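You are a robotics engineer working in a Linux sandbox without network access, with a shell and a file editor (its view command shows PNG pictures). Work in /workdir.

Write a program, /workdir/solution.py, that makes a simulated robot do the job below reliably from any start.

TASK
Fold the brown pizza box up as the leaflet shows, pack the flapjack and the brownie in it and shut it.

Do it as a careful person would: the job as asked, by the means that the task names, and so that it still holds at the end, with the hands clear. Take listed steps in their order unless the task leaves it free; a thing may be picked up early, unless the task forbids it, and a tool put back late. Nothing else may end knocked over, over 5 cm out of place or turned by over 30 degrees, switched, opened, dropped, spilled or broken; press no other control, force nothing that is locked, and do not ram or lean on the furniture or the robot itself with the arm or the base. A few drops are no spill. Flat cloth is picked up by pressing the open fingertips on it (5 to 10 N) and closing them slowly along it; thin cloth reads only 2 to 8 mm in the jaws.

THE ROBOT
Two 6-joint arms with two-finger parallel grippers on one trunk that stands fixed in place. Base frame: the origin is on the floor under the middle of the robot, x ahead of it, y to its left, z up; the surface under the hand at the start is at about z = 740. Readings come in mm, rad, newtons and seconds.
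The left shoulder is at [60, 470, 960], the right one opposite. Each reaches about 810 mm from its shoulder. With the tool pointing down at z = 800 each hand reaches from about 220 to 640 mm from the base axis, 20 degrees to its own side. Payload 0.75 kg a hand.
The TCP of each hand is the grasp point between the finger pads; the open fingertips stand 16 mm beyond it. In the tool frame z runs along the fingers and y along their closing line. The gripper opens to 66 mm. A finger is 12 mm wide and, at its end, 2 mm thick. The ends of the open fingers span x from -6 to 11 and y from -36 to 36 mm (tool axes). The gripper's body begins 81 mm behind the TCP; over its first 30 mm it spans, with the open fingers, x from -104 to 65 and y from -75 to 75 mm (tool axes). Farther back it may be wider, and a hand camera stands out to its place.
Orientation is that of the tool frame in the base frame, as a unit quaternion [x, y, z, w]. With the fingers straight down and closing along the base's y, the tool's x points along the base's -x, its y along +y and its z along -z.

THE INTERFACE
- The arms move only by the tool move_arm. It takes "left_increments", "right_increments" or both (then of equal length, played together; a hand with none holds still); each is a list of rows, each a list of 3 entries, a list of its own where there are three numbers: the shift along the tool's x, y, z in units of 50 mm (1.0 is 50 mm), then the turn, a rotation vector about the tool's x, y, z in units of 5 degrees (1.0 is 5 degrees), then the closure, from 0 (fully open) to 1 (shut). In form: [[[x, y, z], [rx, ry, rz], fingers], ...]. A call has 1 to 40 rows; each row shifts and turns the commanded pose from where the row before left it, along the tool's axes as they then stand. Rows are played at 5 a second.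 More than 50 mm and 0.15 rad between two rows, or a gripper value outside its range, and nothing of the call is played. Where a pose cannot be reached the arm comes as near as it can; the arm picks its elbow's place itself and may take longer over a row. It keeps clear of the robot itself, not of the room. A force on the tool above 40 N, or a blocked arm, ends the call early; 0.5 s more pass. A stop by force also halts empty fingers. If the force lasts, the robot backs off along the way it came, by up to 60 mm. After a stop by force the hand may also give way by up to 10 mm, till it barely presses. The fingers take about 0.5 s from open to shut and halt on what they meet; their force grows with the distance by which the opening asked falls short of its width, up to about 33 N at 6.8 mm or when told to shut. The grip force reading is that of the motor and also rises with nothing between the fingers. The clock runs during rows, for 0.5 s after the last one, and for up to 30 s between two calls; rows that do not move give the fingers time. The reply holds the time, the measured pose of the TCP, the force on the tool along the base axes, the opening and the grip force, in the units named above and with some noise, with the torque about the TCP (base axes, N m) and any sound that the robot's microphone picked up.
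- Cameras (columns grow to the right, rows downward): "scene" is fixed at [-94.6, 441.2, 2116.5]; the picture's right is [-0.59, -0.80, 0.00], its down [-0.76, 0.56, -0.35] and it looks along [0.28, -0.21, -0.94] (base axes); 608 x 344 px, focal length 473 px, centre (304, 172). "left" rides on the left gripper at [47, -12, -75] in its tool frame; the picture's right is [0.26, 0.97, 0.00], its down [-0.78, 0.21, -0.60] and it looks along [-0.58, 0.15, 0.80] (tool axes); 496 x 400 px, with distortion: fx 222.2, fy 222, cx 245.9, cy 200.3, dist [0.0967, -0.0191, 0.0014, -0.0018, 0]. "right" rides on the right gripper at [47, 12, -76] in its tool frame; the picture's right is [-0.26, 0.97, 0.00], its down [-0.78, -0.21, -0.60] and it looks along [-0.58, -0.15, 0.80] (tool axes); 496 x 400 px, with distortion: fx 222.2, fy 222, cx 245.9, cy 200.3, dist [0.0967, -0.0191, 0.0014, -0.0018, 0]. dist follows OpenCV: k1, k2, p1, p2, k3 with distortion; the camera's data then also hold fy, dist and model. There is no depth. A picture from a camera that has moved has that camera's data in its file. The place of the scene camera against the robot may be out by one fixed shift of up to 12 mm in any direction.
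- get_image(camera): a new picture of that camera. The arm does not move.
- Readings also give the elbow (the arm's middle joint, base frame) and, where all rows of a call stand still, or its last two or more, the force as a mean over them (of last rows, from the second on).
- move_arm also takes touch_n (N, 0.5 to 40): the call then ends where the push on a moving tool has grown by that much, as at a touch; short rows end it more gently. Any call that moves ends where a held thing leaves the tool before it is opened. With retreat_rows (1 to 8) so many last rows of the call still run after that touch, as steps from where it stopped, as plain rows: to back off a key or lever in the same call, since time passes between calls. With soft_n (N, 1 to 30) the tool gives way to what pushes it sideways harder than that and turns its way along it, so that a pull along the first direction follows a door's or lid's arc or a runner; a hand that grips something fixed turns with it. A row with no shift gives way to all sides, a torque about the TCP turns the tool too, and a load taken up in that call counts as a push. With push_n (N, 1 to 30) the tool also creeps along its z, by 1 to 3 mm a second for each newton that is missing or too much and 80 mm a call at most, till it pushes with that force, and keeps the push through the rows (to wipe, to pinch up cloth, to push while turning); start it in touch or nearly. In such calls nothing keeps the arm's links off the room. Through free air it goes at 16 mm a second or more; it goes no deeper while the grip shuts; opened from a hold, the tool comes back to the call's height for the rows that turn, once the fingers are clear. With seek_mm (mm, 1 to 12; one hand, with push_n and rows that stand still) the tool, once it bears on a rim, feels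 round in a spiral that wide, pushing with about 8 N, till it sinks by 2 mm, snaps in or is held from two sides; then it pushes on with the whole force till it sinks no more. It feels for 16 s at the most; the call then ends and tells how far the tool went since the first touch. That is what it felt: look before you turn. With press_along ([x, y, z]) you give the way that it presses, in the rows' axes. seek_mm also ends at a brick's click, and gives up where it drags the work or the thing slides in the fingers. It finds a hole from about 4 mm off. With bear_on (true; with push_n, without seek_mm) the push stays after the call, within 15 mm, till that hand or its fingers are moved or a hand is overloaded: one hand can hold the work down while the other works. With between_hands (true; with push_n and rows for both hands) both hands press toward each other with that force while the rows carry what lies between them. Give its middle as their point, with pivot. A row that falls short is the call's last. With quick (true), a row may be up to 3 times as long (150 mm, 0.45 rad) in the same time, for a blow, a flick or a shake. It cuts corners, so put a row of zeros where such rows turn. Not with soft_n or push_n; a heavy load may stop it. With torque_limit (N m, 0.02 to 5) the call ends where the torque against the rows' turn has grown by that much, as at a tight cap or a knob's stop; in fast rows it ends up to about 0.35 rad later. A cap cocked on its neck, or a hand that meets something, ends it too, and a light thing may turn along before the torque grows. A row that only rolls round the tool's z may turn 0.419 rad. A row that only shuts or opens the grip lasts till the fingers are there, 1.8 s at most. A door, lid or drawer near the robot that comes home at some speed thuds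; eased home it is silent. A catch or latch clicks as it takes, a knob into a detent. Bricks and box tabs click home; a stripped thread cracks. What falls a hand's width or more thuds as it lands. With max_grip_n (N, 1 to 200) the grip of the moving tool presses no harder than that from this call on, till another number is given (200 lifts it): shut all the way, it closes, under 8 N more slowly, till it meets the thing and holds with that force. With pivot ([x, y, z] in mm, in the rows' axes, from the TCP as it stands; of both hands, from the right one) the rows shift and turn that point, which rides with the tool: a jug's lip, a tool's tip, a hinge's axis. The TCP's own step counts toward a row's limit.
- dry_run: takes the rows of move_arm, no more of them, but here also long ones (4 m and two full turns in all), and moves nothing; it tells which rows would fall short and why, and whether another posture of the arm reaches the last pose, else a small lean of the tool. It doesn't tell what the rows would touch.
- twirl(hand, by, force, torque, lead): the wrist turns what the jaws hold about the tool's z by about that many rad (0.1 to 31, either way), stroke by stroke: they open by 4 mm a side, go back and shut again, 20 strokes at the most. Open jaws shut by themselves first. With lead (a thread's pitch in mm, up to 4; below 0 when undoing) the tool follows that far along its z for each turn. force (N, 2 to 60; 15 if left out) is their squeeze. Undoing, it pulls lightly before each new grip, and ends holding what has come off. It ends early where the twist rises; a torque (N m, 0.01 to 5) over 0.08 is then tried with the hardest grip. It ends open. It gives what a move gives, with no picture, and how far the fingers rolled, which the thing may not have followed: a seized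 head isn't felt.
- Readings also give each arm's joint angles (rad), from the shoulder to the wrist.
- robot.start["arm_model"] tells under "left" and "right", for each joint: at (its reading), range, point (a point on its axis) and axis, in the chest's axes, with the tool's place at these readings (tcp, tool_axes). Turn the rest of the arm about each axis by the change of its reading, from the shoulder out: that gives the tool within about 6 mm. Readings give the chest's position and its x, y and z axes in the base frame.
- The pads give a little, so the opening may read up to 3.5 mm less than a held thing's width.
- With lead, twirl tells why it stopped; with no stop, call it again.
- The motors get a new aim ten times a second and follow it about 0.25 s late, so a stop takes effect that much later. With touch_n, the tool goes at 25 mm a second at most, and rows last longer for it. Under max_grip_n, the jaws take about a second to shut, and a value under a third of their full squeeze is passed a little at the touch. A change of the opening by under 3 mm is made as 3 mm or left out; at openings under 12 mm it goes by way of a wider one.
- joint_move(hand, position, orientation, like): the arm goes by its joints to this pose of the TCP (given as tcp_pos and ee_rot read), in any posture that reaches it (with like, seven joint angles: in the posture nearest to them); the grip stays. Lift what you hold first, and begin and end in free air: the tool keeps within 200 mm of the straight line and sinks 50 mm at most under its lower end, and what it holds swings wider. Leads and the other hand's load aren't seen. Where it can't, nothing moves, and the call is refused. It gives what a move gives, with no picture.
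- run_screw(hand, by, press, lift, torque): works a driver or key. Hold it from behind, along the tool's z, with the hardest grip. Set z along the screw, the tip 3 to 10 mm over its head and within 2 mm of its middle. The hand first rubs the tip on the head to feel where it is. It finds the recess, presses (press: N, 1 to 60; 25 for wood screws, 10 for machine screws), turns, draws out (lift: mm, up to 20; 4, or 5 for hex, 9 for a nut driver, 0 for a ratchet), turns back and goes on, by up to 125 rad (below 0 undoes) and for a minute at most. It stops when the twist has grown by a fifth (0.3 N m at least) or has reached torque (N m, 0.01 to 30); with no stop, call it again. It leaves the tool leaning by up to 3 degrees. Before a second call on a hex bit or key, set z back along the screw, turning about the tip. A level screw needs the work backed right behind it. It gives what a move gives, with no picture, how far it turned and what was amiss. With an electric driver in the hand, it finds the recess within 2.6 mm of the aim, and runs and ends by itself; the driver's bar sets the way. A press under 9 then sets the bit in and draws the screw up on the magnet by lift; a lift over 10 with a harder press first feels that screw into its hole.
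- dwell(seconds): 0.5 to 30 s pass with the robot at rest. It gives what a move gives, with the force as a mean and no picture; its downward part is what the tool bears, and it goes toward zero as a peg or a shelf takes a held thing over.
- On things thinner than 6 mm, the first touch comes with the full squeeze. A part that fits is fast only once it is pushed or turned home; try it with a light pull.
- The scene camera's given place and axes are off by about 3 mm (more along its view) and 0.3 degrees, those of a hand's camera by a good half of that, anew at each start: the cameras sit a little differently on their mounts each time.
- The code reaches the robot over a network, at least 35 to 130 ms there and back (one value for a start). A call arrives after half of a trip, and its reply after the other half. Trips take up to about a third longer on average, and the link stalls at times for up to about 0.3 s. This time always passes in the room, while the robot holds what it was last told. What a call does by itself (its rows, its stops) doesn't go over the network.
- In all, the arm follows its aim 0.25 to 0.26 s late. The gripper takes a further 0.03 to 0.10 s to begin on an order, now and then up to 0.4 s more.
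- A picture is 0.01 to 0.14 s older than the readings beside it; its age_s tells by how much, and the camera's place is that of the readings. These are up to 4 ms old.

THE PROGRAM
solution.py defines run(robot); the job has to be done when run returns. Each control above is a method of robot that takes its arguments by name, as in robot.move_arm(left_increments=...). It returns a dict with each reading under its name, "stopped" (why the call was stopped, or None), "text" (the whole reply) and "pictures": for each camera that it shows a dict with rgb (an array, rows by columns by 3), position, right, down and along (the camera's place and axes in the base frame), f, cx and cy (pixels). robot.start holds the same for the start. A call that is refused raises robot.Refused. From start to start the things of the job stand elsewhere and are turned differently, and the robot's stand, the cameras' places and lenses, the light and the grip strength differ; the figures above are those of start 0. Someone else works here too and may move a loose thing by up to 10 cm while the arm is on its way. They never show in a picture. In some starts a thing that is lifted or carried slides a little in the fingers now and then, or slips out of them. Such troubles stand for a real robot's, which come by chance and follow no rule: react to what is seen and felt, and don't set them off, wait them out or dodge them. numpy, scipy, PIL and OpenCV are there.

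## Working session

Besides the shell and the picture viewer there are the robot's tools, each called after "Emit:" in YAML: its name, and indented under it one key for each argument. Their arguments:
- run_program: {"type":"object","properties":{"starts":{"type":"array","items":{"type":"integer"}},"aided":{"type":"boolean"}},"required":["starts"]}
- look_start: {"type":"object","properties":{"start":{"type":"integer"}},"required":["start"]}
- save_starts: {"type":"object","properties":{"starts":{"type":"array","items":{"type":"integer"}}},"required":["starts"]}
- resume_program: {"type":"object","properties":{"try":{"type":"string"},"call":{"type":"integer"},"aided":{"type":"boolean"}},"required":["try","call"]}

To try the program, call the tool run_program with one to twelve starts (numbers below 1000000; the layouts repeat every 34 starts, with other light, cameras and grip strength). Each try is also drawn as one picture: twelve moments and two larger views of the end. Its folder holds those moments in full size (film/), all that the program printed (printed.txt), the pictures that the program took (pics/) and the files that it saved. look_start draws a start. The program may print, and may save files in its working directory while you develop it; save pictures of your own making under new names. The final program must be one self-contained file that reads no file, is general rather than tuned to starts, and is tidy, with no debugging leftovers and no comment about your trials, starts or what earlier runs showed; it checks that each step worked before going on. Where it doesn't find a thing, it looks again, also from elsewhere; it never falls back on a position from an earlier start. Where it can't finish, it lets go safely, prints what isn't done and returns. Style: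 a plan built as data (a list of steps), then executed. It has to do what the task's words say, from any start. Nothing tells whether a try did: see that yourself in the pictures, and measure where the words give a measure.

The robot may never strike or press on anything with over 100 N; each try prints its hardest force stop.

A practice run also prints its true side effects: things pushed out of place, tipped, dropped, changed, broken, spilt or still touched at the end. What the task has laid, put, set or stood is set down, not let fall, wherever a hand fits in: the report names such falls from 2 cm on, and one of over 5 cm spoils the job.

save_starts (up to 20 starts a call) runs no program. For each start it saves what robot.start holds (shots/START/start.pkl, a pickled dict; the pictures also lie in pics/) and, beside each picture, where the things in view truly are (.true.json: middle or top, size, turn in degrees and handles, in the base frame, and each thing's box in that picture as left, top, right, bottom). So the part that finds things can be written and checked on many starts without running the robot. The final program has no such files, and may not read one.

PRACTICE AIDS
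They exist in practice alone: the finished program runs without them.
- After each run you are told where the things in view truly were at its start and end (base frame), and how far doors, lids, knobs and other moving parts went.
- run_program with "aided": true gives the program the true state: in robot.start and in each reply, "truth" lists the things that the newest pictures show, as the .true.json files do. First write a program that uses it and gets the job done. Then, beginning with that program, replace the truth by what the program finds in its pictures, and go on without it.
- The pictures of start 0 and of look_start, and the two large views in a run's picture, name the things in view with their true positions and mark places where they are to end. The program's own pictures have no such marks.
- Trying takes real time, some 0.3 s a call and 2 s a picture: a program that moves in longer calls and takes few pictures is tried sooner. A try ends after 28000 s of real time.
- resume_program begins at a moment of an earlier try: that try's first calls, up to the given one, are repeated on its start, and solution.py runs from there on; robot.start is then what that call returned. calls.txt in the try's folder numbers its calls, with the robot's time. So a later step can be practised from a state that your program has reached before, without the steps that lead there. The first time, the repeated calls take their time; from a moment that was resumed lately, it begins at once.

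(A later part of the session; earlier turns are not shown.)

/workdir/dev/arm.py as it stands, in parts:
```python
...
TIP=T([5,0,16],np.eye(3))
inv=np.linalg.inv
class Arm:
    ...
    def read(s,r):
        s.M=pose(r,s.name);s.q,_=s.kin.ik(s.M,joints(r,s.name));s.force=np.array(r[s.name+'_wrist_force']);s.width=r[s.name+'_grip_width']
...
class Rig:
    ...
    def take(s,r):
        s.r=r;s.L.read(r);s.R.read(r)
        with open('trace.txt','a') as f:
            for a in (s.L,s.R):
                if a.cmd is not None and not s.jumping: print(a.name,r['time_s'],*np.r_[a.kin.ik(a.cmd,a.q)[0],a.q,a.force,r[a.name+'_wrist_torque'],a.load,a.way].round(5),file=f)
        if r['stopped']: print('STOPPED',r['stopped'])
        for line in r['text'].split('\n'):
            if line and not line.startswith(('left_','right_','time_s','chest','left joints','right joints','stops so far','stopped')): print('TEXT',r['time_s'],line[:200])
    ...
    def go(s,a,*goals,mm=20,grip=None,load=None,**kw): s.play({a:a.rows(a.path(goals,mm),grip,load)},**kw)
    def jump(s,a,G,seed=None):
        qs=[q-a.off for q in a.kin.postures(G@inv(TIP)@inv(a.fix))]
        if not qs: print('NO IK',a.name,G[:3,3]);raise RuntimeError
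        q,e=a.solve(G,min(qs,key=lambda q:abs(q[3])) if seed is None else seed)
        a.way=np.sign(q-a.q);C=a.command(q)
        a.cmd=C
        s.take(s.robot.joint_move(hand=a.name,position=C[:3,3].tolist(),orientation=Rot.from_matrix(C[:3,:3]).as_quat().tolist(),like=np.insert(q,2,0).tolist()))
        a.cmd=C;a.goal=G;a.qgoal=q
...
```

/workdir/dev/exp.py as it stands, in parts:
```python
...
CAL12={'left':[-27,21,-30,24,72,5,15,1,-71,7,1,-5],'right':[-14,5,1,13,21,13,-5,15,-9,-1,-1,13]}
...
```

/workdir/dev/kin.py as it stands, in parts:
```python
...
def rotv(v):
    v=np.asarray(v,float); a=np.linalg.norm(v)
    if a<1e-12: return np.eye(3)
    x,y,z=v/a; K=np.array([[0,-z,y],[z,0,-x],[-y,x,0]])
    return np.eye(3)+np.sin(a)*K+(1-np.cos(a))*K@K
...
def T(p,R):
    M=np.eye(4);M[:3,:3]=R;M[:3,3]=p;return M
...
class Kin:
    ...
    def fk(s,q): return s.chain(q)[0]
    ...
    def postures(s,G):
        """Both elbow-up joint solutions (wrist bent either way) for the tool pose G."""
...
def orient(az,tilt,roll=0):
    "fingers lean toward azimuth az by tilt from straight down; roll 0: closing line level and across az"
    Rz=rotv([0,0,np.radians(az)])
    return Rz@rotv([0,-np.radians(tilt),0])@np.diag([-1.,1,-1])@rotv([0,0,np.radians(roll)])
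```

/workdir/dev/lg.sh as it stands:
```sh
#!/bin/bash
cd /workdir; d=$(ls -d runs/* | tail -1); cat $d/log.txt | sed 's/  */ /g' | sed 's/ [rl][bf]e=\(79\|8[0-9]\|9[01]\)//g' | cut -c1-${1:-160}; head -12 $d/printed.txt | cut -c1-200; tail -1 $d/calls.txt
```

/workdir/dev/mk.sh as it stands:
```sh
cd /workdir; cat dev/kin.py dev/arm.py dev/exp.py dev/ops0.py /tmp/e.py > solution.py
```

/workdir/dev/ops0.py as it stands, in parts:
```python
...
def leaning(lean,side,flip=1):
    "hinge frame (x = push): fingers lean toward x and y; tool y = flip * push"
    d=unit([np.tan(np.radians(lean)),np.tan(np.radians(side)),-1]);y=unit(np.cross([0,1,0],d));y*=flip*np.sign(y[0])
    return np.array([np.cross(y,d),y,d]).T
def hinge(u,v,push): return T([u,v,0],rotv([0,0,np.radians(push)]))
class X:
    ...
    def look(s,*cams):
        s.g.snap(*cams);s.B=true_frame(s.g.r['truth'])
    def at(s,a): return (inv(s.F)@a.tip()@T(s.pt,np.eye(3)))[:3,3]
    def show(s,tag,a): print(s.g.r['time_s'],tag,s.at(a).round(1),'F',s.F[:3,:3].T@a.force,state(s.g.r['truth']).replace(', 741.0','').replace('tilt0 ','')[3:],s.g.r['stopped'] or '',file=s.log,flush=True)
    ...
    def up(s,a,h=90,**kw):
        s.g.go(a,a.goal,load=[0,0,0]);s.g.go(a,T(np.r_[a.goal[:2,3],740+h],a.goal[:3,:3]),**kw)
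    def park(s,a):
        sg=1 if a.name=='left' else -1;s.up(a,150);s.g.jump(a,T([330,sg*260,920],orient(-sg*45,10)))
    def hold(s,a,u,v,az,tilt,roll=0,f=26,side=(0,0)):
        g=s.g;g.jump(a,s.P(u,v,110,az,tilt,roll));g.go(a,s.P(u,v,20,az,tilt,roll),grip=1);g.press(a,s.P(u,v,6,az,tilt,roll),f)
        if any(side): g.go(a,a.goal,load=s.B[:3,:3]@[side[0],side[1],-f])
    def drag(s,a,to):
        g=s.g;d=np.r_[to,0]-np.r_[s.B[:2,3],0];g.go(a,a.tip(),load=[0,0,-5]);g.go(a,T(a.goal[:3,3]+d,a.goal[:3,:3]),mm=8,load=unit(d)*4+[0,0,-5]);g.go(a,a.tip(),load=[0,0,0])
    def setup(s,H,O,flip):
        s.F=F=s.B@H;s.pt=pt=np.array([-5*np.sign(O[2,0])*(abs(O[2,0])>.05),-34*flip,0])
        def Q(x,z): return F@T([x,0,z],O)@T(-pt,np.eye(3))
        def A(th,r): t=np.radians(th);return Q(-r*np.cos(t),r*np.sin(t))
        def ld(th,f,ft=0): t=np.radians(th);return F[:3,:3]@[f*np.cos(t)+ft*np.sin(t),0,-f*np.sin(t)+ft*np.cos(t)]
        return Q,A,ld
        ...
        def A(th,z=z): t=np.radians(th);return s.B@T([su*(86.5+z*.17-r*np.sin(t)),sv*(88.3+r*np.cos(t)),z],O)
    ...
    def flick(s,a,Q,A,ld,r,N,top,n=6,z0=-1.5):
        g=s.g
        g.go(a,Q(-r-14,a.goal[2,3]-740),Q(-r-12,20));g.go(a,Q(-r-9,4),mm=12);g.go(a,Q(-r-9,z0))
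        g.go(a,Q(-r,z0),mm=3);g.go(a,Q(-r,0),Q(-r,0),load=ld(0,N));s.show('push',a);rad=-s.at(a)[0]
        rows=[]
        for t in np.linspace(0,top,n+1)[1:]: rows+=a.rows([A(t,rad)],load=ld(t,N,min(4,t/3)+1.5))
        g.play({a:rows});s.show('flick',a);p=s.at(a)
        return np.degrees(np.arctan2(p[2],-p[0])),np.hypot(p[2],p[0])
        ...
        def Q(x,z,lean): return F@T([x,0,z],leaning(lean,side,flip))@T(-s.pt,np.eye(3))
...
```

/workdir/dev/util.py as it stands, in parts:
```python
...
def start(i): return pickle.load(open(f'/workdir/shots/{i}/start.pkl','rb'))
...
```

```bash
cd /workdir; dev/lg.sh
```

```text
394.0 light 28.8 [12.3 -0.3 23.4] F [-4.75 2.21 5.2 ] [379.0, 38.0] yaw1.0 RS=90 LS=90 FW=89 IW=54 WT=97 
399.6 tilt 30.3 [ 7.9 -0.2 21.2] F [-3.15 2.37 3.9 ] [378.0, 38.0] yaw2.0 RS=90 LS=90 FW=89 IW=64 WT=97 
400.8 sq 13.8 [ 8.2 -2.3 22. ] F [-5.46 2.02 9.1 ] [379.0, 45.0] yaw2.0 RS=90 LS=90 FW=90 IW=110 WT=70 
402.0 lean -10 10.0 [ 7.1 1. 22.1] F [ 4.87 -1.31 3.9 ] [377.0, 42.0, 742.0] yaw1.0 RS=90 LS=90 FW=90 IW=109 WT=71 
402.8 lean -5 8.8 [ 4.9 2. 21. ] F [ 2.83 -2.96 3.6 ] [376.0, 40.0] yaw1.0 RS=90 LS=90 FW=90 IW=109 WT=71 
403.6 lean 0 8.4 [ 4.1 2.2 20.9] F [ 4.64 -2.5 3.8 ] [375.0, 38.0, 742.0] yaw2.0 RS=90 LS=90 FW=90 IW=109 WT=71 
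404.3 lean 4 8.2 [ 2.4 2.5 21. ] F [ 3.97 -1.49 5.5 ] [375.0, 38.0, 747.0] yaw2.0 tilt3 RS=90 LS=90 BW=-2 FW=90 IW=109 WT=71 LID=-1 
405.3 lean -5 9.0 [ 0.9 1.4 20.4] F [-4.02 3.59 9.1 ] [377.0, 35.0] yaw1.0 RS=90 LS=90 FW=90 IW=102 WT=78 
406.3 lean -12 11.2 [ 1. -1.4 21.2] F [-5.94 2.53 9.4 ] [379.0, 37.0, 742.0] yaw2.0 RS=90 LS=90 FW=90 IW=100 WT=80 
407.5 sq 11.5 [ 1.2 -1.5 21. ] F [-5.52 3.52 8.6 ] [379.0, 37.0, 742.0] yaw2.0 RS=90 LS=90 FW=90 IW=100 WT=80 
408.4 lean -10 10.3 [ 3.3 -0.8 21.2] F [ 1.35 -2.23 4.3 ] [379.0, 38.0, 742.0] yaw2.0 tilt1 RS=90 LS=90 BW=1 FW=90 IW=100 WT=80 
409.2 lean -5 9.0 [ 3.1 0.4 19.3] F [ 4.13 -3.19 2.5 ] [378.0, 38.0] yaw1.0 RS=90 LS=90 FW=90 IW=100 WT=80 
410.0 lean 0 8.5 [ 2.4 1.1 18.8] F [ 3.33 -3.18 3.9 ] [377.0, 37.0, 742.0] yaw1.0 RS=90 LS=90 FW=90 IW=100 WT=80 
410.7 lean 4 8.5 [ 1.6 1.1 19.1] F [ 2.08 -0.85 4.4 ] [377.0, 37.0, 746.0] yaw1.0 tilt3 RS=90 LS=90 BW=-2 FW=90 IW=100 WT=80 LID=-1 
411.7 lean -5 8.8 [ 0.3 -0.3 18.3] F [-4.17 1.19 6.7 ] [378.0, 35.0] yaw1.0 RS=90 LS=90 FW=90 IW=100 WT=80 
412.7 lean -12 11.1 [ 1.4 -2.5 22. ] F [-5.23 3.22 9.9 ] [380.0, 37.0, 744.0] yaw2.0 tilt1 RS=90 LS=90 BW=1 FW=90 IW=100 WT=80 
417.6 free [ 2.2 -1. 102.4] F [-0.48 1.01 -1.2 ] [377.0, 35.0, 742.0] yaw1.0 RS=90 LS=90 FW=90 IW=99 WT=80 
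TEXT 406.3 heard: click, click
296 417.7 s get_image
```

```bash
cd /workdir
cat >> dev/ops0.py <<'EOF'
    def carry(s,a,su,v,flip,to,yaw):
        g=s.g;O=np.array([[0,flip,0],[flip,0,0],[0,0,-1.]]);W=lambda B,z:B@T([su*86.5,v,z],O);B2=T([*to,740],rotv([0,0,np.radians(yaw)]))
        g.jump(a,W(s.B,100));g.go(a,W(s.B,32),grip=.3);g.go(a,a.goal,a.goal,grip=1)
        g.go(a,W(s.B,35),W(B2,35),W(B2,32),mm=12);g.go(a,a.goal,a.goal,a.goal,grip=.3);g.go(a,W(B2,100))
    def crease(s,a,H,r,O,flip,top,N=18,wait=7,peak=50):
        g=s.g;Q,A,ld=s.setup(H,O,flip)
        g.jump(a,Q(-r-12,90));a.grip=0
        th,rad=s.flick(a,Q,A,ld,r,N,peak,8)
        g.go(a,A(th,r+22),load=[0,0,0]);s.show('off',a);rr=r-12
        g.go(a,Q(-r-14,35),Q(-r-12,3),A(3,r));g.go(a,A(15,r-4),A(30,r-9),A(45,rr),load=ld(45,0,3),mm=6);s.show('45',a)
        g.go(a,*[A(t,rr) for t in np.arange(55,top,8)],A(top,rr),mm=10,load=ld(top,0,5));s.show('over',a)
        g.take(s.robot.dwell(seconds=wait));s.show('held',a)
        g.go(a,*[A(t,rr) for t in np.arange(top,top*.58-15,-10)],load=[0,0,0])
        g.go(a,Q(s.at(a)[0]-8,r+30));s.show('free',a)
EOF
cat > /tmp/e.py <<'EOF'
def run(robot):
    x=X(robot);g=x.g;L,R=g.L,g.R;x.look('scene','left','right')
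    x.carry(R,-1,-20,1,(400,-85),0);x.look('scene','right')
    x.hold(R,20,225,85,40,side=(-9,0));x.look('scene','right')
    x.crease(L,hinge(-82,245,0),50,leaning(8,-33,-1),-1,140);x.park(L);x.look('scene','right')
    x.drag(R,[365,-85]);x.up(R);x.look('scene','right')
    x.hold(R,-20,225,85,40,side=(9,0));x.look('scene','right')
    x.crease(L,hinge(82,245,180),50,leaning(8,35,1),1,140);x.park(L);x.look('scene','right')
    x.up(R);x.hold(R,0,190,85,40,side=(0,9));x.look('scene','right')
    x.crease(L,hinge(0,322,-90),50,leaning(10,20,-1),-1,165);x.park(L);x.park(R);x.look('scene','right','left');x.show('end',R)
EOF
dev/mk.sh
```

```text
(no output)
```

Emit:
resume_program:
  try: "033_start12"
  call: 296
  aided: true

```text
start 12: the program ran to its end; ended at 563 s after 105 calls; force stops 1, the hardest at 43 N; side effects: none; picture: runs/034_start12/film.png
truly, at the start (base frame, mm): brown pizza box middle [330.0, 9.0, 741.0], turned 0.0 degrees; flapjack middle [257.0, -355.0, 748.0], turned -143.0 degrees; brown pizza box inside top [330.0, 11.0, 743.0], turned 0.0 degrees; brownie middle [443.0, -264.0, 748.0], turned -76.0 degrees; brown pizza box back wall middle [329.0, 129.0, 741.0], turned to -0.0 degrees (shut 90.0, open 0.0); brown pizza box right side middle [445.0, 10.0, 741.0], turned to -0.0 degrees (shut 90.0, open 0.0); brown pizza box right back ear middle [444.0, 127.0, 741.0], turned to 0.0 degrees (shut 90.0, open 0.0); brown pizza box left side middle [214.0, 9.0, 741.0], turned to 0.0 degrees (shut 90.0, open 0.0); brown pizza box left back ear middle [214.0, 126.0, 741.0], turned to 0.0 degrees (shut 90.0, open 0.0); brown pizza box front wall middle [330.0, -111.0, 741.0], turned to -0.0 degrees (shut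 90.0, open 0.0); brown pizza box lid middle [329.0, 244.0, 741.0], turned to 0.0 degrees (shut 90.0, open 0.0); brown pizza box right front ear middle [445.0, -108.0, 741.0], turned to -0.0 degrees (shut 90.0, open 0.0); brown pizza box wall top middle [330.0, -143.0, 741.0], turned to -0.0 degrees (shut 90.0, open 0.0); brown pizza box right lid wing middle [433.0, 248.0, 741.0], turned to 0.0 degrees (shut 90.0, open 0.0); brown pizza box left front ear middle [215.0, -109.0, 741.0], turned to -0.0 degrees (shut 90.0, open 0.0); brown pizza box left lid wing middle [224.0, 248.0, 741.0], turned to 0.0 degrees (shut 90.0, open 0.0)
truly, at the end (base frame, mm): brown pizza box middle [395.0, -79.0, 741.0], turned -1.0 degrees; flapjack middle [257.0, -355.0, 748.0], turned -143.0 degrees; brown pizza box inside top [395.0, -77.0, 743.0], turned -1.0 degrees; brownie middle [443.0, -264.0, 748.0], turned -76.0 degrees; brown pizza box wall top middle [394.0, -167.0, 799.0], turned to 80.4 degrees (shut 90.0, open 0.0); brown pizza box lid flap middle [399.0, 238.0, 765.0], turned to 102.6 degrees (shut 90.0, open 0.0); brown pizza box front wall middle [394.0, -171.0, 770.0], turned to 89.6 degrees (shut 90.0, open 0.0); brown pizza box inner wall middle [394.0, -163.0, 772.0], turned to 98.7 degrees (shut 90.0, open 0.0); brown pizza box left lid wing middle [294.0, 161.0, 742.0], turned to 0.3 degrees (shut 90.0, open 0.0); brown pizza box lid middle [398.0, 157.0, 741.0], turned to 0.0 degrees (shut 90.0, open 0.0); brown pizza box right lid wing middle [480.0, 159.0, 764.0], turned to 90.0 degrees (shut 90.0, open 0.0); brown pizza box left side middle [309.0, -78.0, 770.0], turned to 89.9 degrees (shut 90.0, open 0.0); brown pizza box right side middle [482.0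, -80.0, 770.0], turned to 89.9 degrees (shut 90.0, open 0.0); brown pizza box left back ear middle [339.0, 15.0, 770.0], turned to 79.8 degrees (shut 90.0, open 0.0); brown pizza box back wall middle [397.0, 42.0, 741.0], turned to -0.0 degrees (shut 90.0, open 0.0); brown pizza box right back ear middle [454.0, 14.0, 770.0], turned to 80.1 degrees (shut 90.0, open 0.0)
truly, parts that move: brown pizza box back wall turns from 90 (shut) to 0 (open) degrees: -0 at the start, -2.4 to 1.3 on the way, -0 at the end; brown pizza box right side turns from 90 (shut) to 0 (open) degrees: -0 at the start, -0 to 90 on the way, 89.9 at the end; brown pizza box right back ear turns from 90 (shut) to 0 (open) degrees: 0 at the start, 0 to 80.1 on the way, 80.1 at the end; brown pizza box left side turns from 90 (shut) to 0 (open) degrees: 0 at the start, 0 to 90 on the way, 89.9 at the end; brown pizza box left back ear turns from 90 (shut) to 0 (open) degrees: 0 at the start, 0 to 79.8 on the way, 79.8 at the end; brown pizza box front wall turns from 90 (shut) to 0 (open) degrees: -0 at the start, -0 to 90.5 on the way, 89.6 at the end; brown pizza box lid turns from 90 (shut) to 0 (open) degrees: 0 at the start, -1.1 to 0.1 on the way, 0 at the end; brown pizza box right front ear turns from 90 (shut) to 0 (open) degrees: -0 at the start, -0 to -0 on the way, -0 at the end
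UNREACHABLE right [419.2 141.2 754. ] 5.9
UNREACHABLE right [419.2  141.2  750.33] 11.6
UNREACHABLE right [419.2  141.2  746.67] 17.3
UNREACHABLE right [419.2 141.2 743. ] 22.8
UNREACHABLE right [419.2 141.2 743. ] 22.8
UNREACHABLE right [419.2 141.2 743. ] 22.8
TEXT 436.1 right hand out of reach, approached as far as the arm can: row 1 (row 1: joint 2 at its end (1 is at the shoulder); short by 11.0 mm and 0.017 rad)
UNREACHABLE right [419.2 141.2 743. ] 22.8
STOPPED stopped in row 1 (left hand): the force on the tool passed its limit at 43 N (the readings are from after the stop); the commanded pose is now the measured one
```

```bash
cd /workdir; dev/lg.sh | sed 's/RS=90 //;s/LS=90 //;s/FW=90 //;s/IW=99 //;s/WT=80 //'
```

```text
445.3 push [-21.2 6.7 13.8] F [-0.38 1.31 -0.9 ] [395.0, -77.0, 742.0] yaw-1.0 
447.5 flick [12.2 11.7 24.7] F [ 1.8 0.17 -0.9 ] [395.0, -77.0, 742.0] yaw-1.0 
448.9 off [30.3 -1. 74.7] F [-0.59 0.71 -1.6 ] [395.0, -77.0, 742.0] yaw-1.0 
453.3 45 [-24.2 -0.5 37.3] F [-0.2 0.3 -1.2] [395.0, -77.0, 742.0] yaw-1.0 
456.3 over [32.1 2.3 31. ] F [-1.79 0.63 1.8 ] [395.0, -77.0, 742.0] yaw-1.0 
463.9 held [33.6 1.7 31.2] F [-1. 0.22 1.7 ] [395.0, -77.0, 742.0] yaw-1.0 
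467.3 free [-23.9 -1. 88.5] F [ 1.88 -1.43 -0.5 ] [395.0, -77.0, 742.0] yaw-1.0 
491.2 push [-50.5 -0.4 5.4] F [-18.6 -0.31 -0.3 ] [395.0, -77.0, 742.0] yaw-1.0 
493.4 flick [-33.7 -0.9 42.5] F [-16.03 1.44 9.6 ] [395.0, -77.0, 742.0] yaw-1.0 rw=49 
494.4 off [-48.6 1.3 63.8] F [ 0.81 -0.79 -0.1 ] [395.0, -77.0, 742.0] yaw-1.0 rw=20 
498.0 45 [-31.3 0.4 32.4] F [-6.95 2.89 -2.4 ] [395.0, -77.0, 742.0] yaw-1.0 rw=51 
501.0 over [26.4 0.3 27. ] F [-5.34 2.11 3. ] [395.0, -77.0, 742.0] yaw-1.0 rw=147 
508.5 held [29.3 -0.2 24.7] F [-1.82 0.97 2.9 ] [395.0, -77.0, 742.0] yaw-1.0 rw=153 
511.9 free [-22.7 0.1 80.4] F [ 0.2 -0.2 -1.3] [395.0, -77.0, 742.0] yaw-1.0 rw=90 
532.5 push [-58.3 4.9 6.1] F [-26.34 -5.87 11.4 ] [395.0, -79.0, 742.0] yaw-1.0 rw=90 
534.7 flick [-27.6 1.6 49.7] F [-8.2 0.32 9.3 ] [395.0, -79.0, 742.0] yaw-1.0 FL=66 rw=90 
535.4 off [-30.4 -3.4 62.7] F [-1.1 0.09 -1.8 ] [395.0, -79.0, 742.0] yaw-1.0 FL=30 rw=90 
539.2 45 [-26.5 0.7 26.5] F [-2.1 -0.42 -2. ] [395.0, -79.0, 742.0] yaw-1.0 FL=59 rw=90 
542.8 over [29.1 0.5 9.9] F [-8.03 -6.58 14.2 ] [395.0, -79.0, 742.0] yaw-1.0 FL=172 rw=90 
550.3 held [29.1 0.8 9.8] F [-8.83 -6.69 14.9 ] [395.0, -79.0, 742.0] yaw-1.0 FL=172 rw=90 
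553.9 free [-8.3 -2.7 79.7] F [-0.49 -0.51 -1.7 ] [395.0, -79.0, 742.0] yaw-1.0 FL=103 rw=90 
562.7 end [484.8 -91.7 177.8] F [-1.22 2.29 -0.5 ] [395.0, -79.0] yaw-1.0 FL=103 rw=90 
UNREACHABLE right [419.2 141.2 754. ] 5.9
UNREACHABLE right [419.2  141.2  750.33] 11.6
UNREACHABLE right [419.2  141.2  746.67] 17.3
UNREACHABLE right [419.2 141.2 743. ] 22.8
UNREACHABLE right [419.2 141.2 743. ] 22.8
UNREACHABLE right [419.2 141.2 743. ] 22.8
TEXT 436.1 right hand out of reach, approached as far as the arm can: row 1 (row 1: joint 2 at its end (1 is at the shoulder); short by 11.0 mm and 0.017 rad)
UNREACHABLE right [419.2 141.2 743. ] 22.8
STOPPED stopped in row 1 (left hand): the force on the tool passed its limit at 43 N (the readings are from after the stop); the commanded pose is now the measured one
401 563.0 s get_image
```

```bash
cd /workdir
awk '$1=="left" && $2>518 && $2<536 {print $2,$15,$16,$17}' runs/034_start12/trace.txt | tr '\n' ';'; echo
python3 - <<'EOF'
import numpy as np
d=np.array([l.split()[1:] for l in open('/workdir/runs/034_start12/trace.txt') if l.startswith('left')],float)
f=np.linalg.norm(d[:,13:16],axis=1);print([(t,round(x)) for t,x in zip(d[:,0],f) if x>22])
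EOF
cat >> dev/ops0.py <<'EOF'
    def shut(s,a,b):
        g=s.g;s.F=s.B;s.pt=np.zeros(3);B=s.B
        Rx=lambda d:T([0,0,0],rotv([np.radians(d),0,0]));Tv=lambda v,z=0,u=0:T([u,v,z],np.eye(3))
        def lid(bw,l): return B@Tv(91.5,1.5)@Rx(bw)@Tv(57.1)@Rx(l)
        O=np.array([[0,-1,0],[-1,0,0],[0,0,-1.]]);W=lambda z:B@Tv(-50,32,-86.5)@Rx(35)@T([0,0,z],-O*[1,1,-1])
        g.jump(b,W(70));g.go(b,W(0),grip=.3);g.go(b,b.goal,b.goal,grip=1,load=[0,0,-5]);s.show('pinch',b)
        K=lambda bw,l,z=0:lid(bw,l)@Tv(130,22+z,-82)@Rx(-20)@T([0,0,0],O)
        g.jump(a,K(0,0,70));g.go(a,K(0,0),grip=.3);g.go(a,a.goal,a.goal,grip=1)
        g.go(a,*[K(t,min(t/5,8)) for t in range(5,56,5)],mm=15);s.show('raised',a);g.take(s.robot.dwell(seconds=4))
        g.go(a,*[K(t,0) for t in range(50,29,-5)]);g.go(a,a.goal,a.goal,grip=.3);g.go(a,K(30,0,70));s.look('scene','left');s.show('free',a)
        def P(bw,l,r,off,tilt): return T((lid(bw,l)@Tv(r,-1.5-off))[:3,3],B[:3,:3]@orient(-90,tilt,0))
        g.jump(a,P(25,0,250,0,70));g.go(a,P(22,0,230,12,70),P(24,0,150,12,75),grip=1);s.show('under',a)
        for bw,l,r,tilt in((40,5,150,75),(60,8,140,70),(80,8,130,60),(90,15,125,55),(90,30,125,45),(90,45,125,35)):
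            g.go(a,P(bw,l,r,0,tilt),mm=12);s.show(f'push {bw} {l}',a)
        g.go(b,b.goal,b.goal,grip=.3,load=[0,0,0]);g.go(b,W(80));s.park(b);s.look('scene','right')
        for l,r,tilt in((60,130,30),(70,135,25),(76,140,25),(82,140,25),(90,140,25)):
            g.go(a,P(90,l,r,0,tilt),mm=6);s.show(f'push {l}',a)
        for f in (5,12): g.go(a,a.goal,a.goal,load=[0,0,-f]);s.show(f'press {f}',a)
        g.take(s.robot.dwell(seconds=8));s.up(a,160);s.park(a);g.take(s.robot.dwell(seconds=5));s.look('scene','left','right');s.show('shut',a)
EOF
cat > /tmp/e.py <<'EOF'
def run(robot):
    x=X(robot);g=x.g;L,R=g.L,g.R;x.look('scene','left','right')
    x.carry(R,-1,-20,1,(400,-100),0);x.look('scene','right')
    x.hold(R,10,215,65,42,side=(-9,0));x.look('scene','right')
    x.crease(L,hinge(-82,232,0),50,leaning(8,-33,-1),-1,135);x.park(L);x.look('scene','right')
    x.up(R);x.carry(R,-1,-20,1,(390,30),0);x.park(R);x.look('scene','right','left')
    x.shut(L,R)
EOF
dev/mk.sh; python3 - <<'EOF'
import sys,pickle
for f in('kin','arm','exp','ops0'): exec(open(f'/workdir/dev/{f}.py').read())
S=pickle.load(open('/workdir/shots/12/start.pkl','rb'))
K={h:Kin(S['arm_model'][h],np.array([0,0,960.])) for h in('left','right')}
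ok=lambda h,G:[np.degrees(q[3:]).round() for q in K[h].postures(G@inv(TIP))]
B=T([400,-100,740],np.eye(3));print(ok('right',B@T([10,215,-20],orient(65,42))))
B=T([390,30,740],np.eye(3));Rx=lambda d:T([0,0,0],rotv([np.radians(d),0,0]));Tv=lambda v,z=0,u=0:T([u,v,z],np.eye(3))
lid=lambda bw,l:B@Tv(91.5,1.5)@Rx(bw)@Tv(57.1)@Rx(l)
O=np.array([[0,-1,0],[-1,0,0],[0,0,-1.]]);W=lambda z:B@Tv(-50,32,-86.5)@Rx(35)@T([0,0,z],-O*[1,1,-1]);print(W(0),ok('right',W(0)))
Kk=lambda bw,l,z=0:lid(bw,l)@Tv(130,22+z,-82)@Rx(-20)@T([0,0,0],O)
print(Kk(0,0),[ok('left',Kk(t,0)) for t in(0,30,60)])
P=lambda bw,l,r,off,tilt:T((lid(bw,l)@Tv(r,-1.5-off))[:3,3],B[:3,:3]@orient(-90,tilt,0))
for a in((25,0,250,0,70),(24,0,150,12,75),(60,8,140,0,70),(90,15,125,0,55),(90,45,125,0,35),(90,90,140,0,25)): print(P(*a)[:3,3],ok('left',P(*a)))
EOF
```

```text
518.8 1.6 -1.3 -1.0;519.7 1.0 -0.1 0.3;521.3 0.0 -1.0 0.1;522.0 0.6 0.0 -0.7;523.3 1.0 -0.9 -1.1;524.3 1.1 -0.3 -0.3;525.1 1.5 -0.9 0.2;526.5 0.2 -0.6 0.5;528.1 0.5 -0.8 0.8;529.2 -3.7 3.1 6.8;530.1 -13.3 8.1 25.8;531.5 -13.1 11.0 27.7;532.5 -5.6 26.4 11.4;534.7 0.4 8.2 9.3;535.4 0.1 1.1 -1.8;
[(np.float64(441.9), 24), (np.float64(530.1), 30), (np.float64(531.5), 33), (np.float64(532.5), 29)]
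[array([ 19.,  15., -24.]), array([-161.,  -15.,  156.])]
[[  0.     1.     0.   303.5 ]
 [  0.82   0.     0.57 -20.  ]
 [  0.57   0.    -0.82 772.  ]
 [  0.     0.     0.     1.  ]] [array([65., 22., 85.]), array([-115.,  -22.,  -95.])]
[[  0.    -1.     0.   308.  ]
 [ -0.94   0.    -0.34 308.6 ]
 [  0.34   0.    -0.94 763.5 ]
 [  0.     0.     0.     1.  ]] [[array([47., 26., 66.]), array([-133.,  -26., -114.])], [array([ -8.,  60., 137.]), array([172., -60., -43.])], [array([-20., 103., 150.]), array([ 160., -103.,  -30.])]]
[390.   400.46 869.93] [array([  61.,   85., -149.]), array([-119.,  -85.,   31.])]
[390.   316.19 813.4 ] [array([  76.,   79., -160.]), array([-104.,  -79.,   20.])]
[390.   203.89 920.19] [array([  85.,   68., -137.]), array([-95., -68.,  43.])]
[390.    90.6  919.73] [array([  74.,   46., -110.]), array([-106.,  -46.,   70.])]
[390.    34.17 888.05] [array([ 37.,  44., -69.]), array([-143.,  -44.,  111.])]
[390.  -18.5 800.1] [array([ 22.,  46., -53.]), array([-158.,  -46.,  127.])]
```

```bash
cd /workdir; python3 - <<'EOF'
import sys,pickle
for f in('kin','arm','exp','ops0'): exec(open(f'/workdir/dev/{f}.py').read())
S=pickle.load(open('/workdir/shots/12/start.pkl','rb'))
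K=Kin(S['arm_model']['left'],np.array([0,0,960.]))
d=np.array([l.split()[1:] for l in open('/workdir/runs/034_start12/trace.txt') if l.startswith('left')],float)
x=np.array(CAL12['left'])/1e3;fix=T(x[6:9]*100,rotv(x[9:12]))
for r in d:
  if 438<r[0]<446 or 486<r[0]<492 or 526<r[0]<533:
    M=K.fk(r[7:13]+x[:6])@fix@TIP;C=K.fk(r[1:7]+x[:6])@fix@TIP
    print(r[0],(M@[0,34,0,1])[:3].round(),(C@[0,34,0,1])[:3].round(),(M@[0,-34,0,1])[:3].round(),r[13:16],r[16:19],np.degrees(r[7:13]).round())
EOF
```

```text
439.1 [247. 160. 833.] [246. 158. 834.] [314. 161. 842.] [0.1 0.3 0.7] [ 0.04  0.03 -0.03] [ 46.   6. 138.  68.  14.  69.]
440.9 [247. 160. 761.] [251. 156. 767.] [314. 161. 771.] [-1.1  0.7  1.3] [ 0.   -0.01 -0.02] [ 46.  21. 139. 112.  15.  22.]
441.9 [249. 159. 749.] [254. 156. 750.] [317. 160. 759.] [-7.3 13.5 18.3] [ 0.09  0.76 -0.47] [ 45.  23. 138. 119.  17.  14.]
442.9 [250. 158. 749.] [254. 156. 745.] [317. 159. 760.] [1.5 0.2 0. ] [ 0.01 -0.02  0.02] [ 45.  24. 139. 121.  18.  12.]
444.3 [255. 159. 750.] [263. 157. 745.] [323. 159. 760.] [-2.   0.6  1.1] [-0.02 -0.01 -0.01] [ 45.  24. 138. 116.  17.  16.]
445.3 [287. 167. 757.] [298. 160. 761.] [354. 173. 768.] [-0.4  1.3 -0.9] [-0.02 -0.01 -0.03] [ 40.  23. 136. 116.  17.  16.]
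487.3 [473. 164. 770.] [480. 161. 778.] [540. 163. 760.] [-1.2 -0.4  1.3] [ 0.01  0.02 -0.01] [23. 48. 78. 42. 53. 86.]
488.2 [472. 165. 758.] [474. 160. 760.] [540. 163. 748.] [-2.8  2.9  5.5] [ 0.04 -0.07  0.05] [23. 50. 79. 43. 52. 85.]
489.0 [474. 164. 757.] [478. 158. 758.] [541. 163. 748.] [-7.7  6.2 10.6] [ 0.   -0.13  0.06] [23. 50. 79. 43. 51. 84.]
490.2 [471. 163. 757.] [470. 157. 769.] [539. 163. 749.] [ 4.7 -0.6  0.5] [ 0.02 -0.05 -0.01] [23. 49. 81. 44. 49. 84.]
491.2 [464. 163. 757.] [430. 141. 758.] [531. 162. 748.] [18.6  0.  -0.3] [-0.03 -0.35  0.18] [23. 48. 82. 44. 50. 83.]
526.5 [404. 305. 832.] [406. 306. 834.] [403. 238. 844.] [ 0.2 -0.6  0.5] [0.02 0.01 0.01] [ 32.   9. 126.  -6.  20.  35.]
528.1 [403. 305. 760.] [404. 303. 764.] [403. 238. 771.] [ 0.5 -0.8  0.8] [0.03 0.02 0.  ] [ 32.  21. 128. -15.   6.  44.]
529.2 [403. 304. 746.] [410. 297. 751.] [403. 237. 758.] [-3.7  3.1  6.8] [0.32 0.14 0.06] [ 32.  23. 128. -15.   4.  45.]
530.1 [406. 305. 747.] [410. 297. 745.] [406. 238. 758.] [-13.3   8.1  25.8] [1.07 0.52 0.42] [ 32.  23. 128. -20.   4.  50.]
531.5 [405. 304. 746.] [409. 288. 745.] [406. 237. 757.] [-13.1  11.   27.7] [1.07 0.34 0.3 ] [ 33.  23. 127. -24.   5.  55.]
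532.5 [409. 302. 748.] [411. 251. 764.] [408. 234. 759.] [-5.6 26.4 11.4] [1.03 0.05 0.03] [ 33.  23. 127. -23.   5.  53.]
```

```bash
cd /workdir
python3 - <<'EOF'
import sys,pickle
for f in('kin','arm','exp','ops0'): exec(open(f'/workdir/dev/{f}.py').read())
S=pickle.load(open('/workdir/shots/12/start.pkl','rb'))
K={h:Kin(S['arm_model'][h],np.array([0,0,960.])) for h in('left','right')}
print(np.degrees(K['left'].rng).round().tolist())
ok=lambda h,G:[np.degrees(q).round() for q in K[h].postures(G@inv(TIP))][:1]
for bx in(400,430):
  B=T([bx,-100,740],np.eye(3));print('hold',ok('right',B@T([10,215,-20],orient(65,45))))
  for lean,side in((8,-33),(8,-15),(8,-50),(8,15),(20,-20)):
    print(bx,lean,side,ok('left',B@hinge(-82,232,0)@T([-50,0,0],leaning(lean,side,-1))@T([0,-34,0],np.eye(3))))
EOF
```

```text
[[-175.0, 175.0], [-104.0, 70.0], [2.0, 178.0], [-175.0, 175.0], [-105.0, 126.0], [-175.0, 175.0]]
hold [array([ 57.,  61.,  65.,  30.,  11., -35.])]
400 8 -33 [array([ 45.,  27., 130., 110.,  19.,  26.])]
400 8 -15 [array([ 53.,  26., 121.,  10.,  16., 132.])]
400 8 -50 [array([ 37.,  35., 134., 126.,  43.,   2.])]
400 8 15 [array([ 61.,  37.,  97., -17.,  56., 163.])]
400 20 -20 [array([  57.,   24.,  129.,  -87.,    5., -131.])]
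hold [array([ 55.,  64.,  58.,  29.,  15., -35.])]
430 8 -33 [array([ 41.,  29., 125.,  97.,  19.,  36.])]
430 8 -15 [array([ 49.,  29., 116.,  12.,  19., 127.])]
430 8 -50 [array([ 34.,  36., 129., 118.,  41.,   7.])]
430 8 15 [array([ 58.,  39.,  93., -17.,  58., 160.])]
430 20 -20 [array([  53.,   26.,  125.,  -58.,    4., -163.])]
```

```bash
cd /workdir; sed -i 's/leaning(8,-33,-1),-1,135/leaning(8,15,-1),-1,135/; s/x.hold(R,10,215,65,42/x.hold(R,20,215,75,38/; s/(400,-100),0)/(385,-105),0)/' /tmp/e.py
sed -i 's/Tv(-50,32,-86.5)@Rx(35)/Tv(-50,32,-86.5)@Rx(25)/' dev/ops0.py; dev/mk.sh
```

```text
(no output)
```

Emit:
resume_program:
  try: "034_start12"
  call: 401
  aided: true

```text
start 12: the program ran to its end; ended at 709 s after 97 calls; force stops 2, the hardest at 43 N; side effects: none; picture: runs/035_start12/film.png
truly, at the start (base frame, mm): brown pizza box middle [330.0, 9.0, 741.0], turned 0.0 degrees; flapjack middle [257.0, -355.0, 748.0], turned -143.0 degrees; brown pizza box inside top [330.0, 11.0, 743.0], turned 0.0 degrees; brownie middle [443.0, -264.0, 748.0], turned -76.0 degrees; brown pizza box back wall middle [329.0, 129.0, 741.0], turned to -0.0 degrees (shut 90.0, open 0.0); brown pizza box right side middle [445.0, 10.0, 741.0], turned to -0.0 degrees (shut 90.0, open 0.0); brown pizza box right back ear middle [444.0, 127.0, 741.0], turned to 0.0 degrees (shut 90.0, open 0.0); brown pizza box left side middle [214.0, 9.0, 741.0], turned to 0.0 degrees (shut 90.0, open 0.0); brown pizza box left back ear middle [214.0, 126.0, 741.0], turned to 0.0 degrees (shut 90.0, open 0.0); brown pizza box front wall middle [330.0, -111.0, 741.0], turned to -0.0 degrees (shut 90.0, open 0.0); brown pizza box lid middle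 [329.0, 244.0, 741.0], turned to 0.0 degrees (shut 90.0, open 0.0); brown pizza box right front ear middle [445.0, -108.0, 741.0], turned to -0.0 degrees (shut 90.0, open 0.0); brown pizza box wall top middle [330.0, -143.0, 741.0], turned to -0.0 degrees (shut 90.0, open 0.0); brown pizza box right lid wing middle [433.0, 248.0, 741.0], turned to 0.0 degrees (shut 90.0, open 0.0); brown pizza box left front ear middle [215.0, -109.0, 741.0], turned to -0.0 degrees (shut 90.0, open 0.0); brown pizza box left lid wing middle [224.0, 248.0, 741.0], turned to 0.0 degrees (shut 90.0, open 0.0)
truly, at the end (base frame, mm): brown pizza box middle [392.0, 31.0, 742.0], turned 0.0 degrees; flapjack middle [257.0, -355.0, 748.0], turned -143.0 degrees; brown pizza box inside top [392.0, 32.0, 743.0], turned 0.0 degrees; brownie middle [443.0, -264.0, 748.0], turned -76.0 degrees; brown pizza box left lid wing middle [289.0, 269.0, 753.0], turned to 31.0 degrees (shut 90.0, open 0.0); brown pizza box lid middle [390.0, 266.0, 741.0], turned to 0.1 degrees (shut 90.0, open 0.0); brown pizza box lid flap middle [390.0, 350.0, 765.0], turned to 94.2 degrees (shut 90.0, open 0.0); brown pizza box left back ear middle [334.0, 124.0, 770.0], turned to 79.8 degrees (shut 90.0, open 0.0); brown pizza box right lid wing middle [472.0, 270.0, 764.0], turned to 89.8 degrees (shut 90.0, open 0.0); brown pizza box back wall middle [391.0, 151.0, 742.0], turned to -0.1 degrees (shut 90.0, open 0.0); brown pizza box right back ear middle [449.0, 124.0, 770.0], turned to 80.1 degrees (shut 90.0, open 0.0); brown pizza box wall top middle [392.0, -58.0, 799.0], turned to 80.5 degrees (shut 90.0, open 0.0); brown pizza box front wall middle [392.0, -61.0, 770.0], turned to 89.6 degrees (shut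 90.0, open 0.0); brown pizza box inner wall middle [392.0, -54.0, 771.0], turned to 98.7 degrees (shut 90.0, open 0.0); brown pizza box left side middle [305.0, 30.0, 770.0], turned to 89.9 degrees (shut 90.0, open 0.0); brown pizza box right side middle [478.0, 31.0, 770.0], turned to 89.9 degrees (shut 90.0, open 0.0)
truly, parts that move: brown pizza box back wall turns from 90 (shut) to 0 (open) degrees: -0 at the start, -0.6 to -0 on the way, -0.1 at the end; brown pizza box right side turns from 90 (shut) to 0 (open) degrees: -0 at the start, -0 to 89.9 on the way, 89.9 at the end; brown pizza box right back ear turns from 90 (shut) to 0 (open) degrees: 0 at the start, 0 to 80.1 on the way, 80.1 at the end; brown pizza box left side turns from 90 (shut) to 0 (open) degrees: 0 at the start, 0 to 89.9 on the way, 89.9 at the end; brown pizza box left back ear turns from 90 (shut) to 0 (open) degrees: 0 at the start, 0 to 79.8 on the way, 79.8 at the end; brown pizza box front wall turns from 90 (shut) to 0 (open) degrees: -0 at the start, -0 to 89.6 on the way, 89.6 at the end; brown pizza box lid turns from 90 (shut) to 0 (open) degrees: 0 at the start, 0 to 0.2 on the way, 0.1 at the end; brown pizza box right front ear turns from 90 (shut) to 0 (open) degrees: -0 at the start, -0 to -0 on the way, -0 at the end
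TEXT 598.2 left hand out of reach, approached as far as the arm can: row 5 (row 5: the arm would meet the other arm; short by 5.0 mm and 0.0 rad)
STOPPED stopped in row 4 (right hand): the force on the tool passed its limit at 42 N (the readings are from after the stop); the commanded pose is now the measured one
```

```bash
cd /workdir; dev/lg.sh | sed 's/RS=90 //;s/LS=90 //;s/FW=90 //;s/IW=99 //;s/WT=80 //'
```

```text
590.0 push [-51.4 -1.1 3.3] F [-16.6 4. -1.5] [386.0, -105.0, 742.0] yaw0.0 FL=103 rw=90 lw=1 
592.2 flick [-37.7 -0.8 37.5] F [-12.8 -0.2 4.8] [385.0, -104.0, 742.0] yaw0.0 FL=103 rw=90 lw=45 
593.1 off [-51. 2.4 50.4] F [ 1.3 -2.4 -0.9] [385.0, -104.0, 742.0] yaw0.0 FL=103 rw=90 lw=18 
596.7 45 [-31.7 -0.7 27.1] F [-5.9 3.6 -2.5] [385.0, -104.0, 742.0] yaw0.0 FL=103 rw=90 lw=51 
598.2 over [-19.6 -1.3 35.2] F [-11.3 7.6 1.2] [385.0, -104.0, 742.0] yaw0.0 FL=103 rw=90 lw=69 
605.8 held [-18.5 -1.8 35.3] F [-11.6 7.4 0.8] [385.0, -104.0, 742.0] yaw0.0 FL=103 rw=90 lw=70 
608.3 free [-31.6 1.6 77.7] F [ 1.1 -1.7 -1.5] [391.0, -105.0, 742.0] yaw-3.0 FL=103 rw=90 lw=39 
637.9 pinch [-84.8 -48.2 31.6] F [-0.1 -2.3 8.2] [391.0, 32.0, 742.0] yaw0.0 FL=103 rw=90 lw=39 
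647.6 raised [-81.1 163.3 173.9] F [-1.4 2.9 -0.1] [391.0, 32.0, 742.0] yaw0.0 FL=94 rw=90 lw=31 
656.9 free [-82.4 207.5 173.9] F [ 0.4 0. -1.1] [391.0, 32.0, 742.0] yaw0.0 FL=94 rw=90 lw=31 
663.2 under [ 1.8 287. 74.1] F [1.7 0.9 1. ] [391.0, 32.0, 742.0] yaw0.0 FL=94 rw=90 lw=31 
665.2 push 40 5 [ 0.2 243.6 142.2] F [ 2.7 0.1 -0.6] [391.0, 32.0, 742.0] yaw0.0 FL=94 rw=90 lw=31 
667.2 push 60 8 [ 0.4 174.2 180. ] F [-0.2 0.9 -0.9] [391.0, 32.0, 742.0] yaw0.0 FL=94 rw=90 lw=31 
669.0 push 80 8 [ 0.8 108.7 187.4] F [ 0.1 0.4 -1.2] [391.0, 32.0, 742.0] yaw0.0 FL=94 rw=90 lw=31 
670.4 push 90 15 [ 1. 61.4 181. ] F [-1.8 0.8 0.3] [391.0, 32.0, 742.0] yaw0.0 FL=94 rw=90 lw=31 
671.7 push 90 30 [ 2.1 31.2 169.1] F [-2.2 2.7 0.3] [391.0, 32.0, 742.0] yaw0.0 FL=94 rw=90 lw=31 
673.0 push 90 45 [ 0.6 5.2 149.4] F [-1.5 1.7 0.3] [391.0, 33.0, 742.0] yaw0.0 FL=94 rw=90 lw=31 
681.7 push 60 [ 0.4 -19.6 125.5] F [-1.8 2. -1.6] [392.0, 31.0, 742.0] yaw0.0 FL=94 rw=90 lw=31 
683.1 push 70 [ 0.4 -34. 106.7] F [-1.5 2.7 1.1] [392.0, 31.0, 742.0] yaw0.0 FL=94 rw=90 lw=31 
684.3 push 76 [ 2.6 -44. 94.6] F [-2.3 2.4 0.1] [392.0, 31.0, 742.0] yaw0.0 FL=94 rw=90 lw=31 
685.4 push 82 [ 3.8 -48.2 81.5] F [-1. 1.8 0.6] [392.0, 31.0, 742.0] yaw0.0 FL=94 rw=90 lw=31 
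686.8 push 90 [ 1.2 -48.5 59.6] F [-1.5 0.8 0.9] [392.0, 31.0, 742.0] yaw0.0 FL=94 rw=90 lw=31 
687.8 press 5 [ -1.3 -46.2 51. ] F [0.8 0.1 1.5] [392.0, 31.0, 742.0] yaw0.0 FL=94 rw=90 lw=31 
688.8 press 12 [ -6.3 -40.7 36.4] F [0. 0.7 0. ] [392.0, 31.0, 742.0] yaw0.0 FL=94 rw=90 lw=31 
708.6 shut [-59.5 228.6 179.2] F [ 2.1 -0.5 -0.3] [392.0, 31.0, 742.0] yaw0.0 FL=94 rw=90 lw=31 
TEXT 598.2 left hand out of reach, approached as far as the arm can: row 5 (row 5: the arm would meet the other arm; short by 5.0 mm and 0.0 rad)
STOPPED stopped in row 4 (right hand): the force on the tool passed its limit at 42 N (the readings are from after the stop); the commanded pose is now the measured one
498 708.8 s get_image
```

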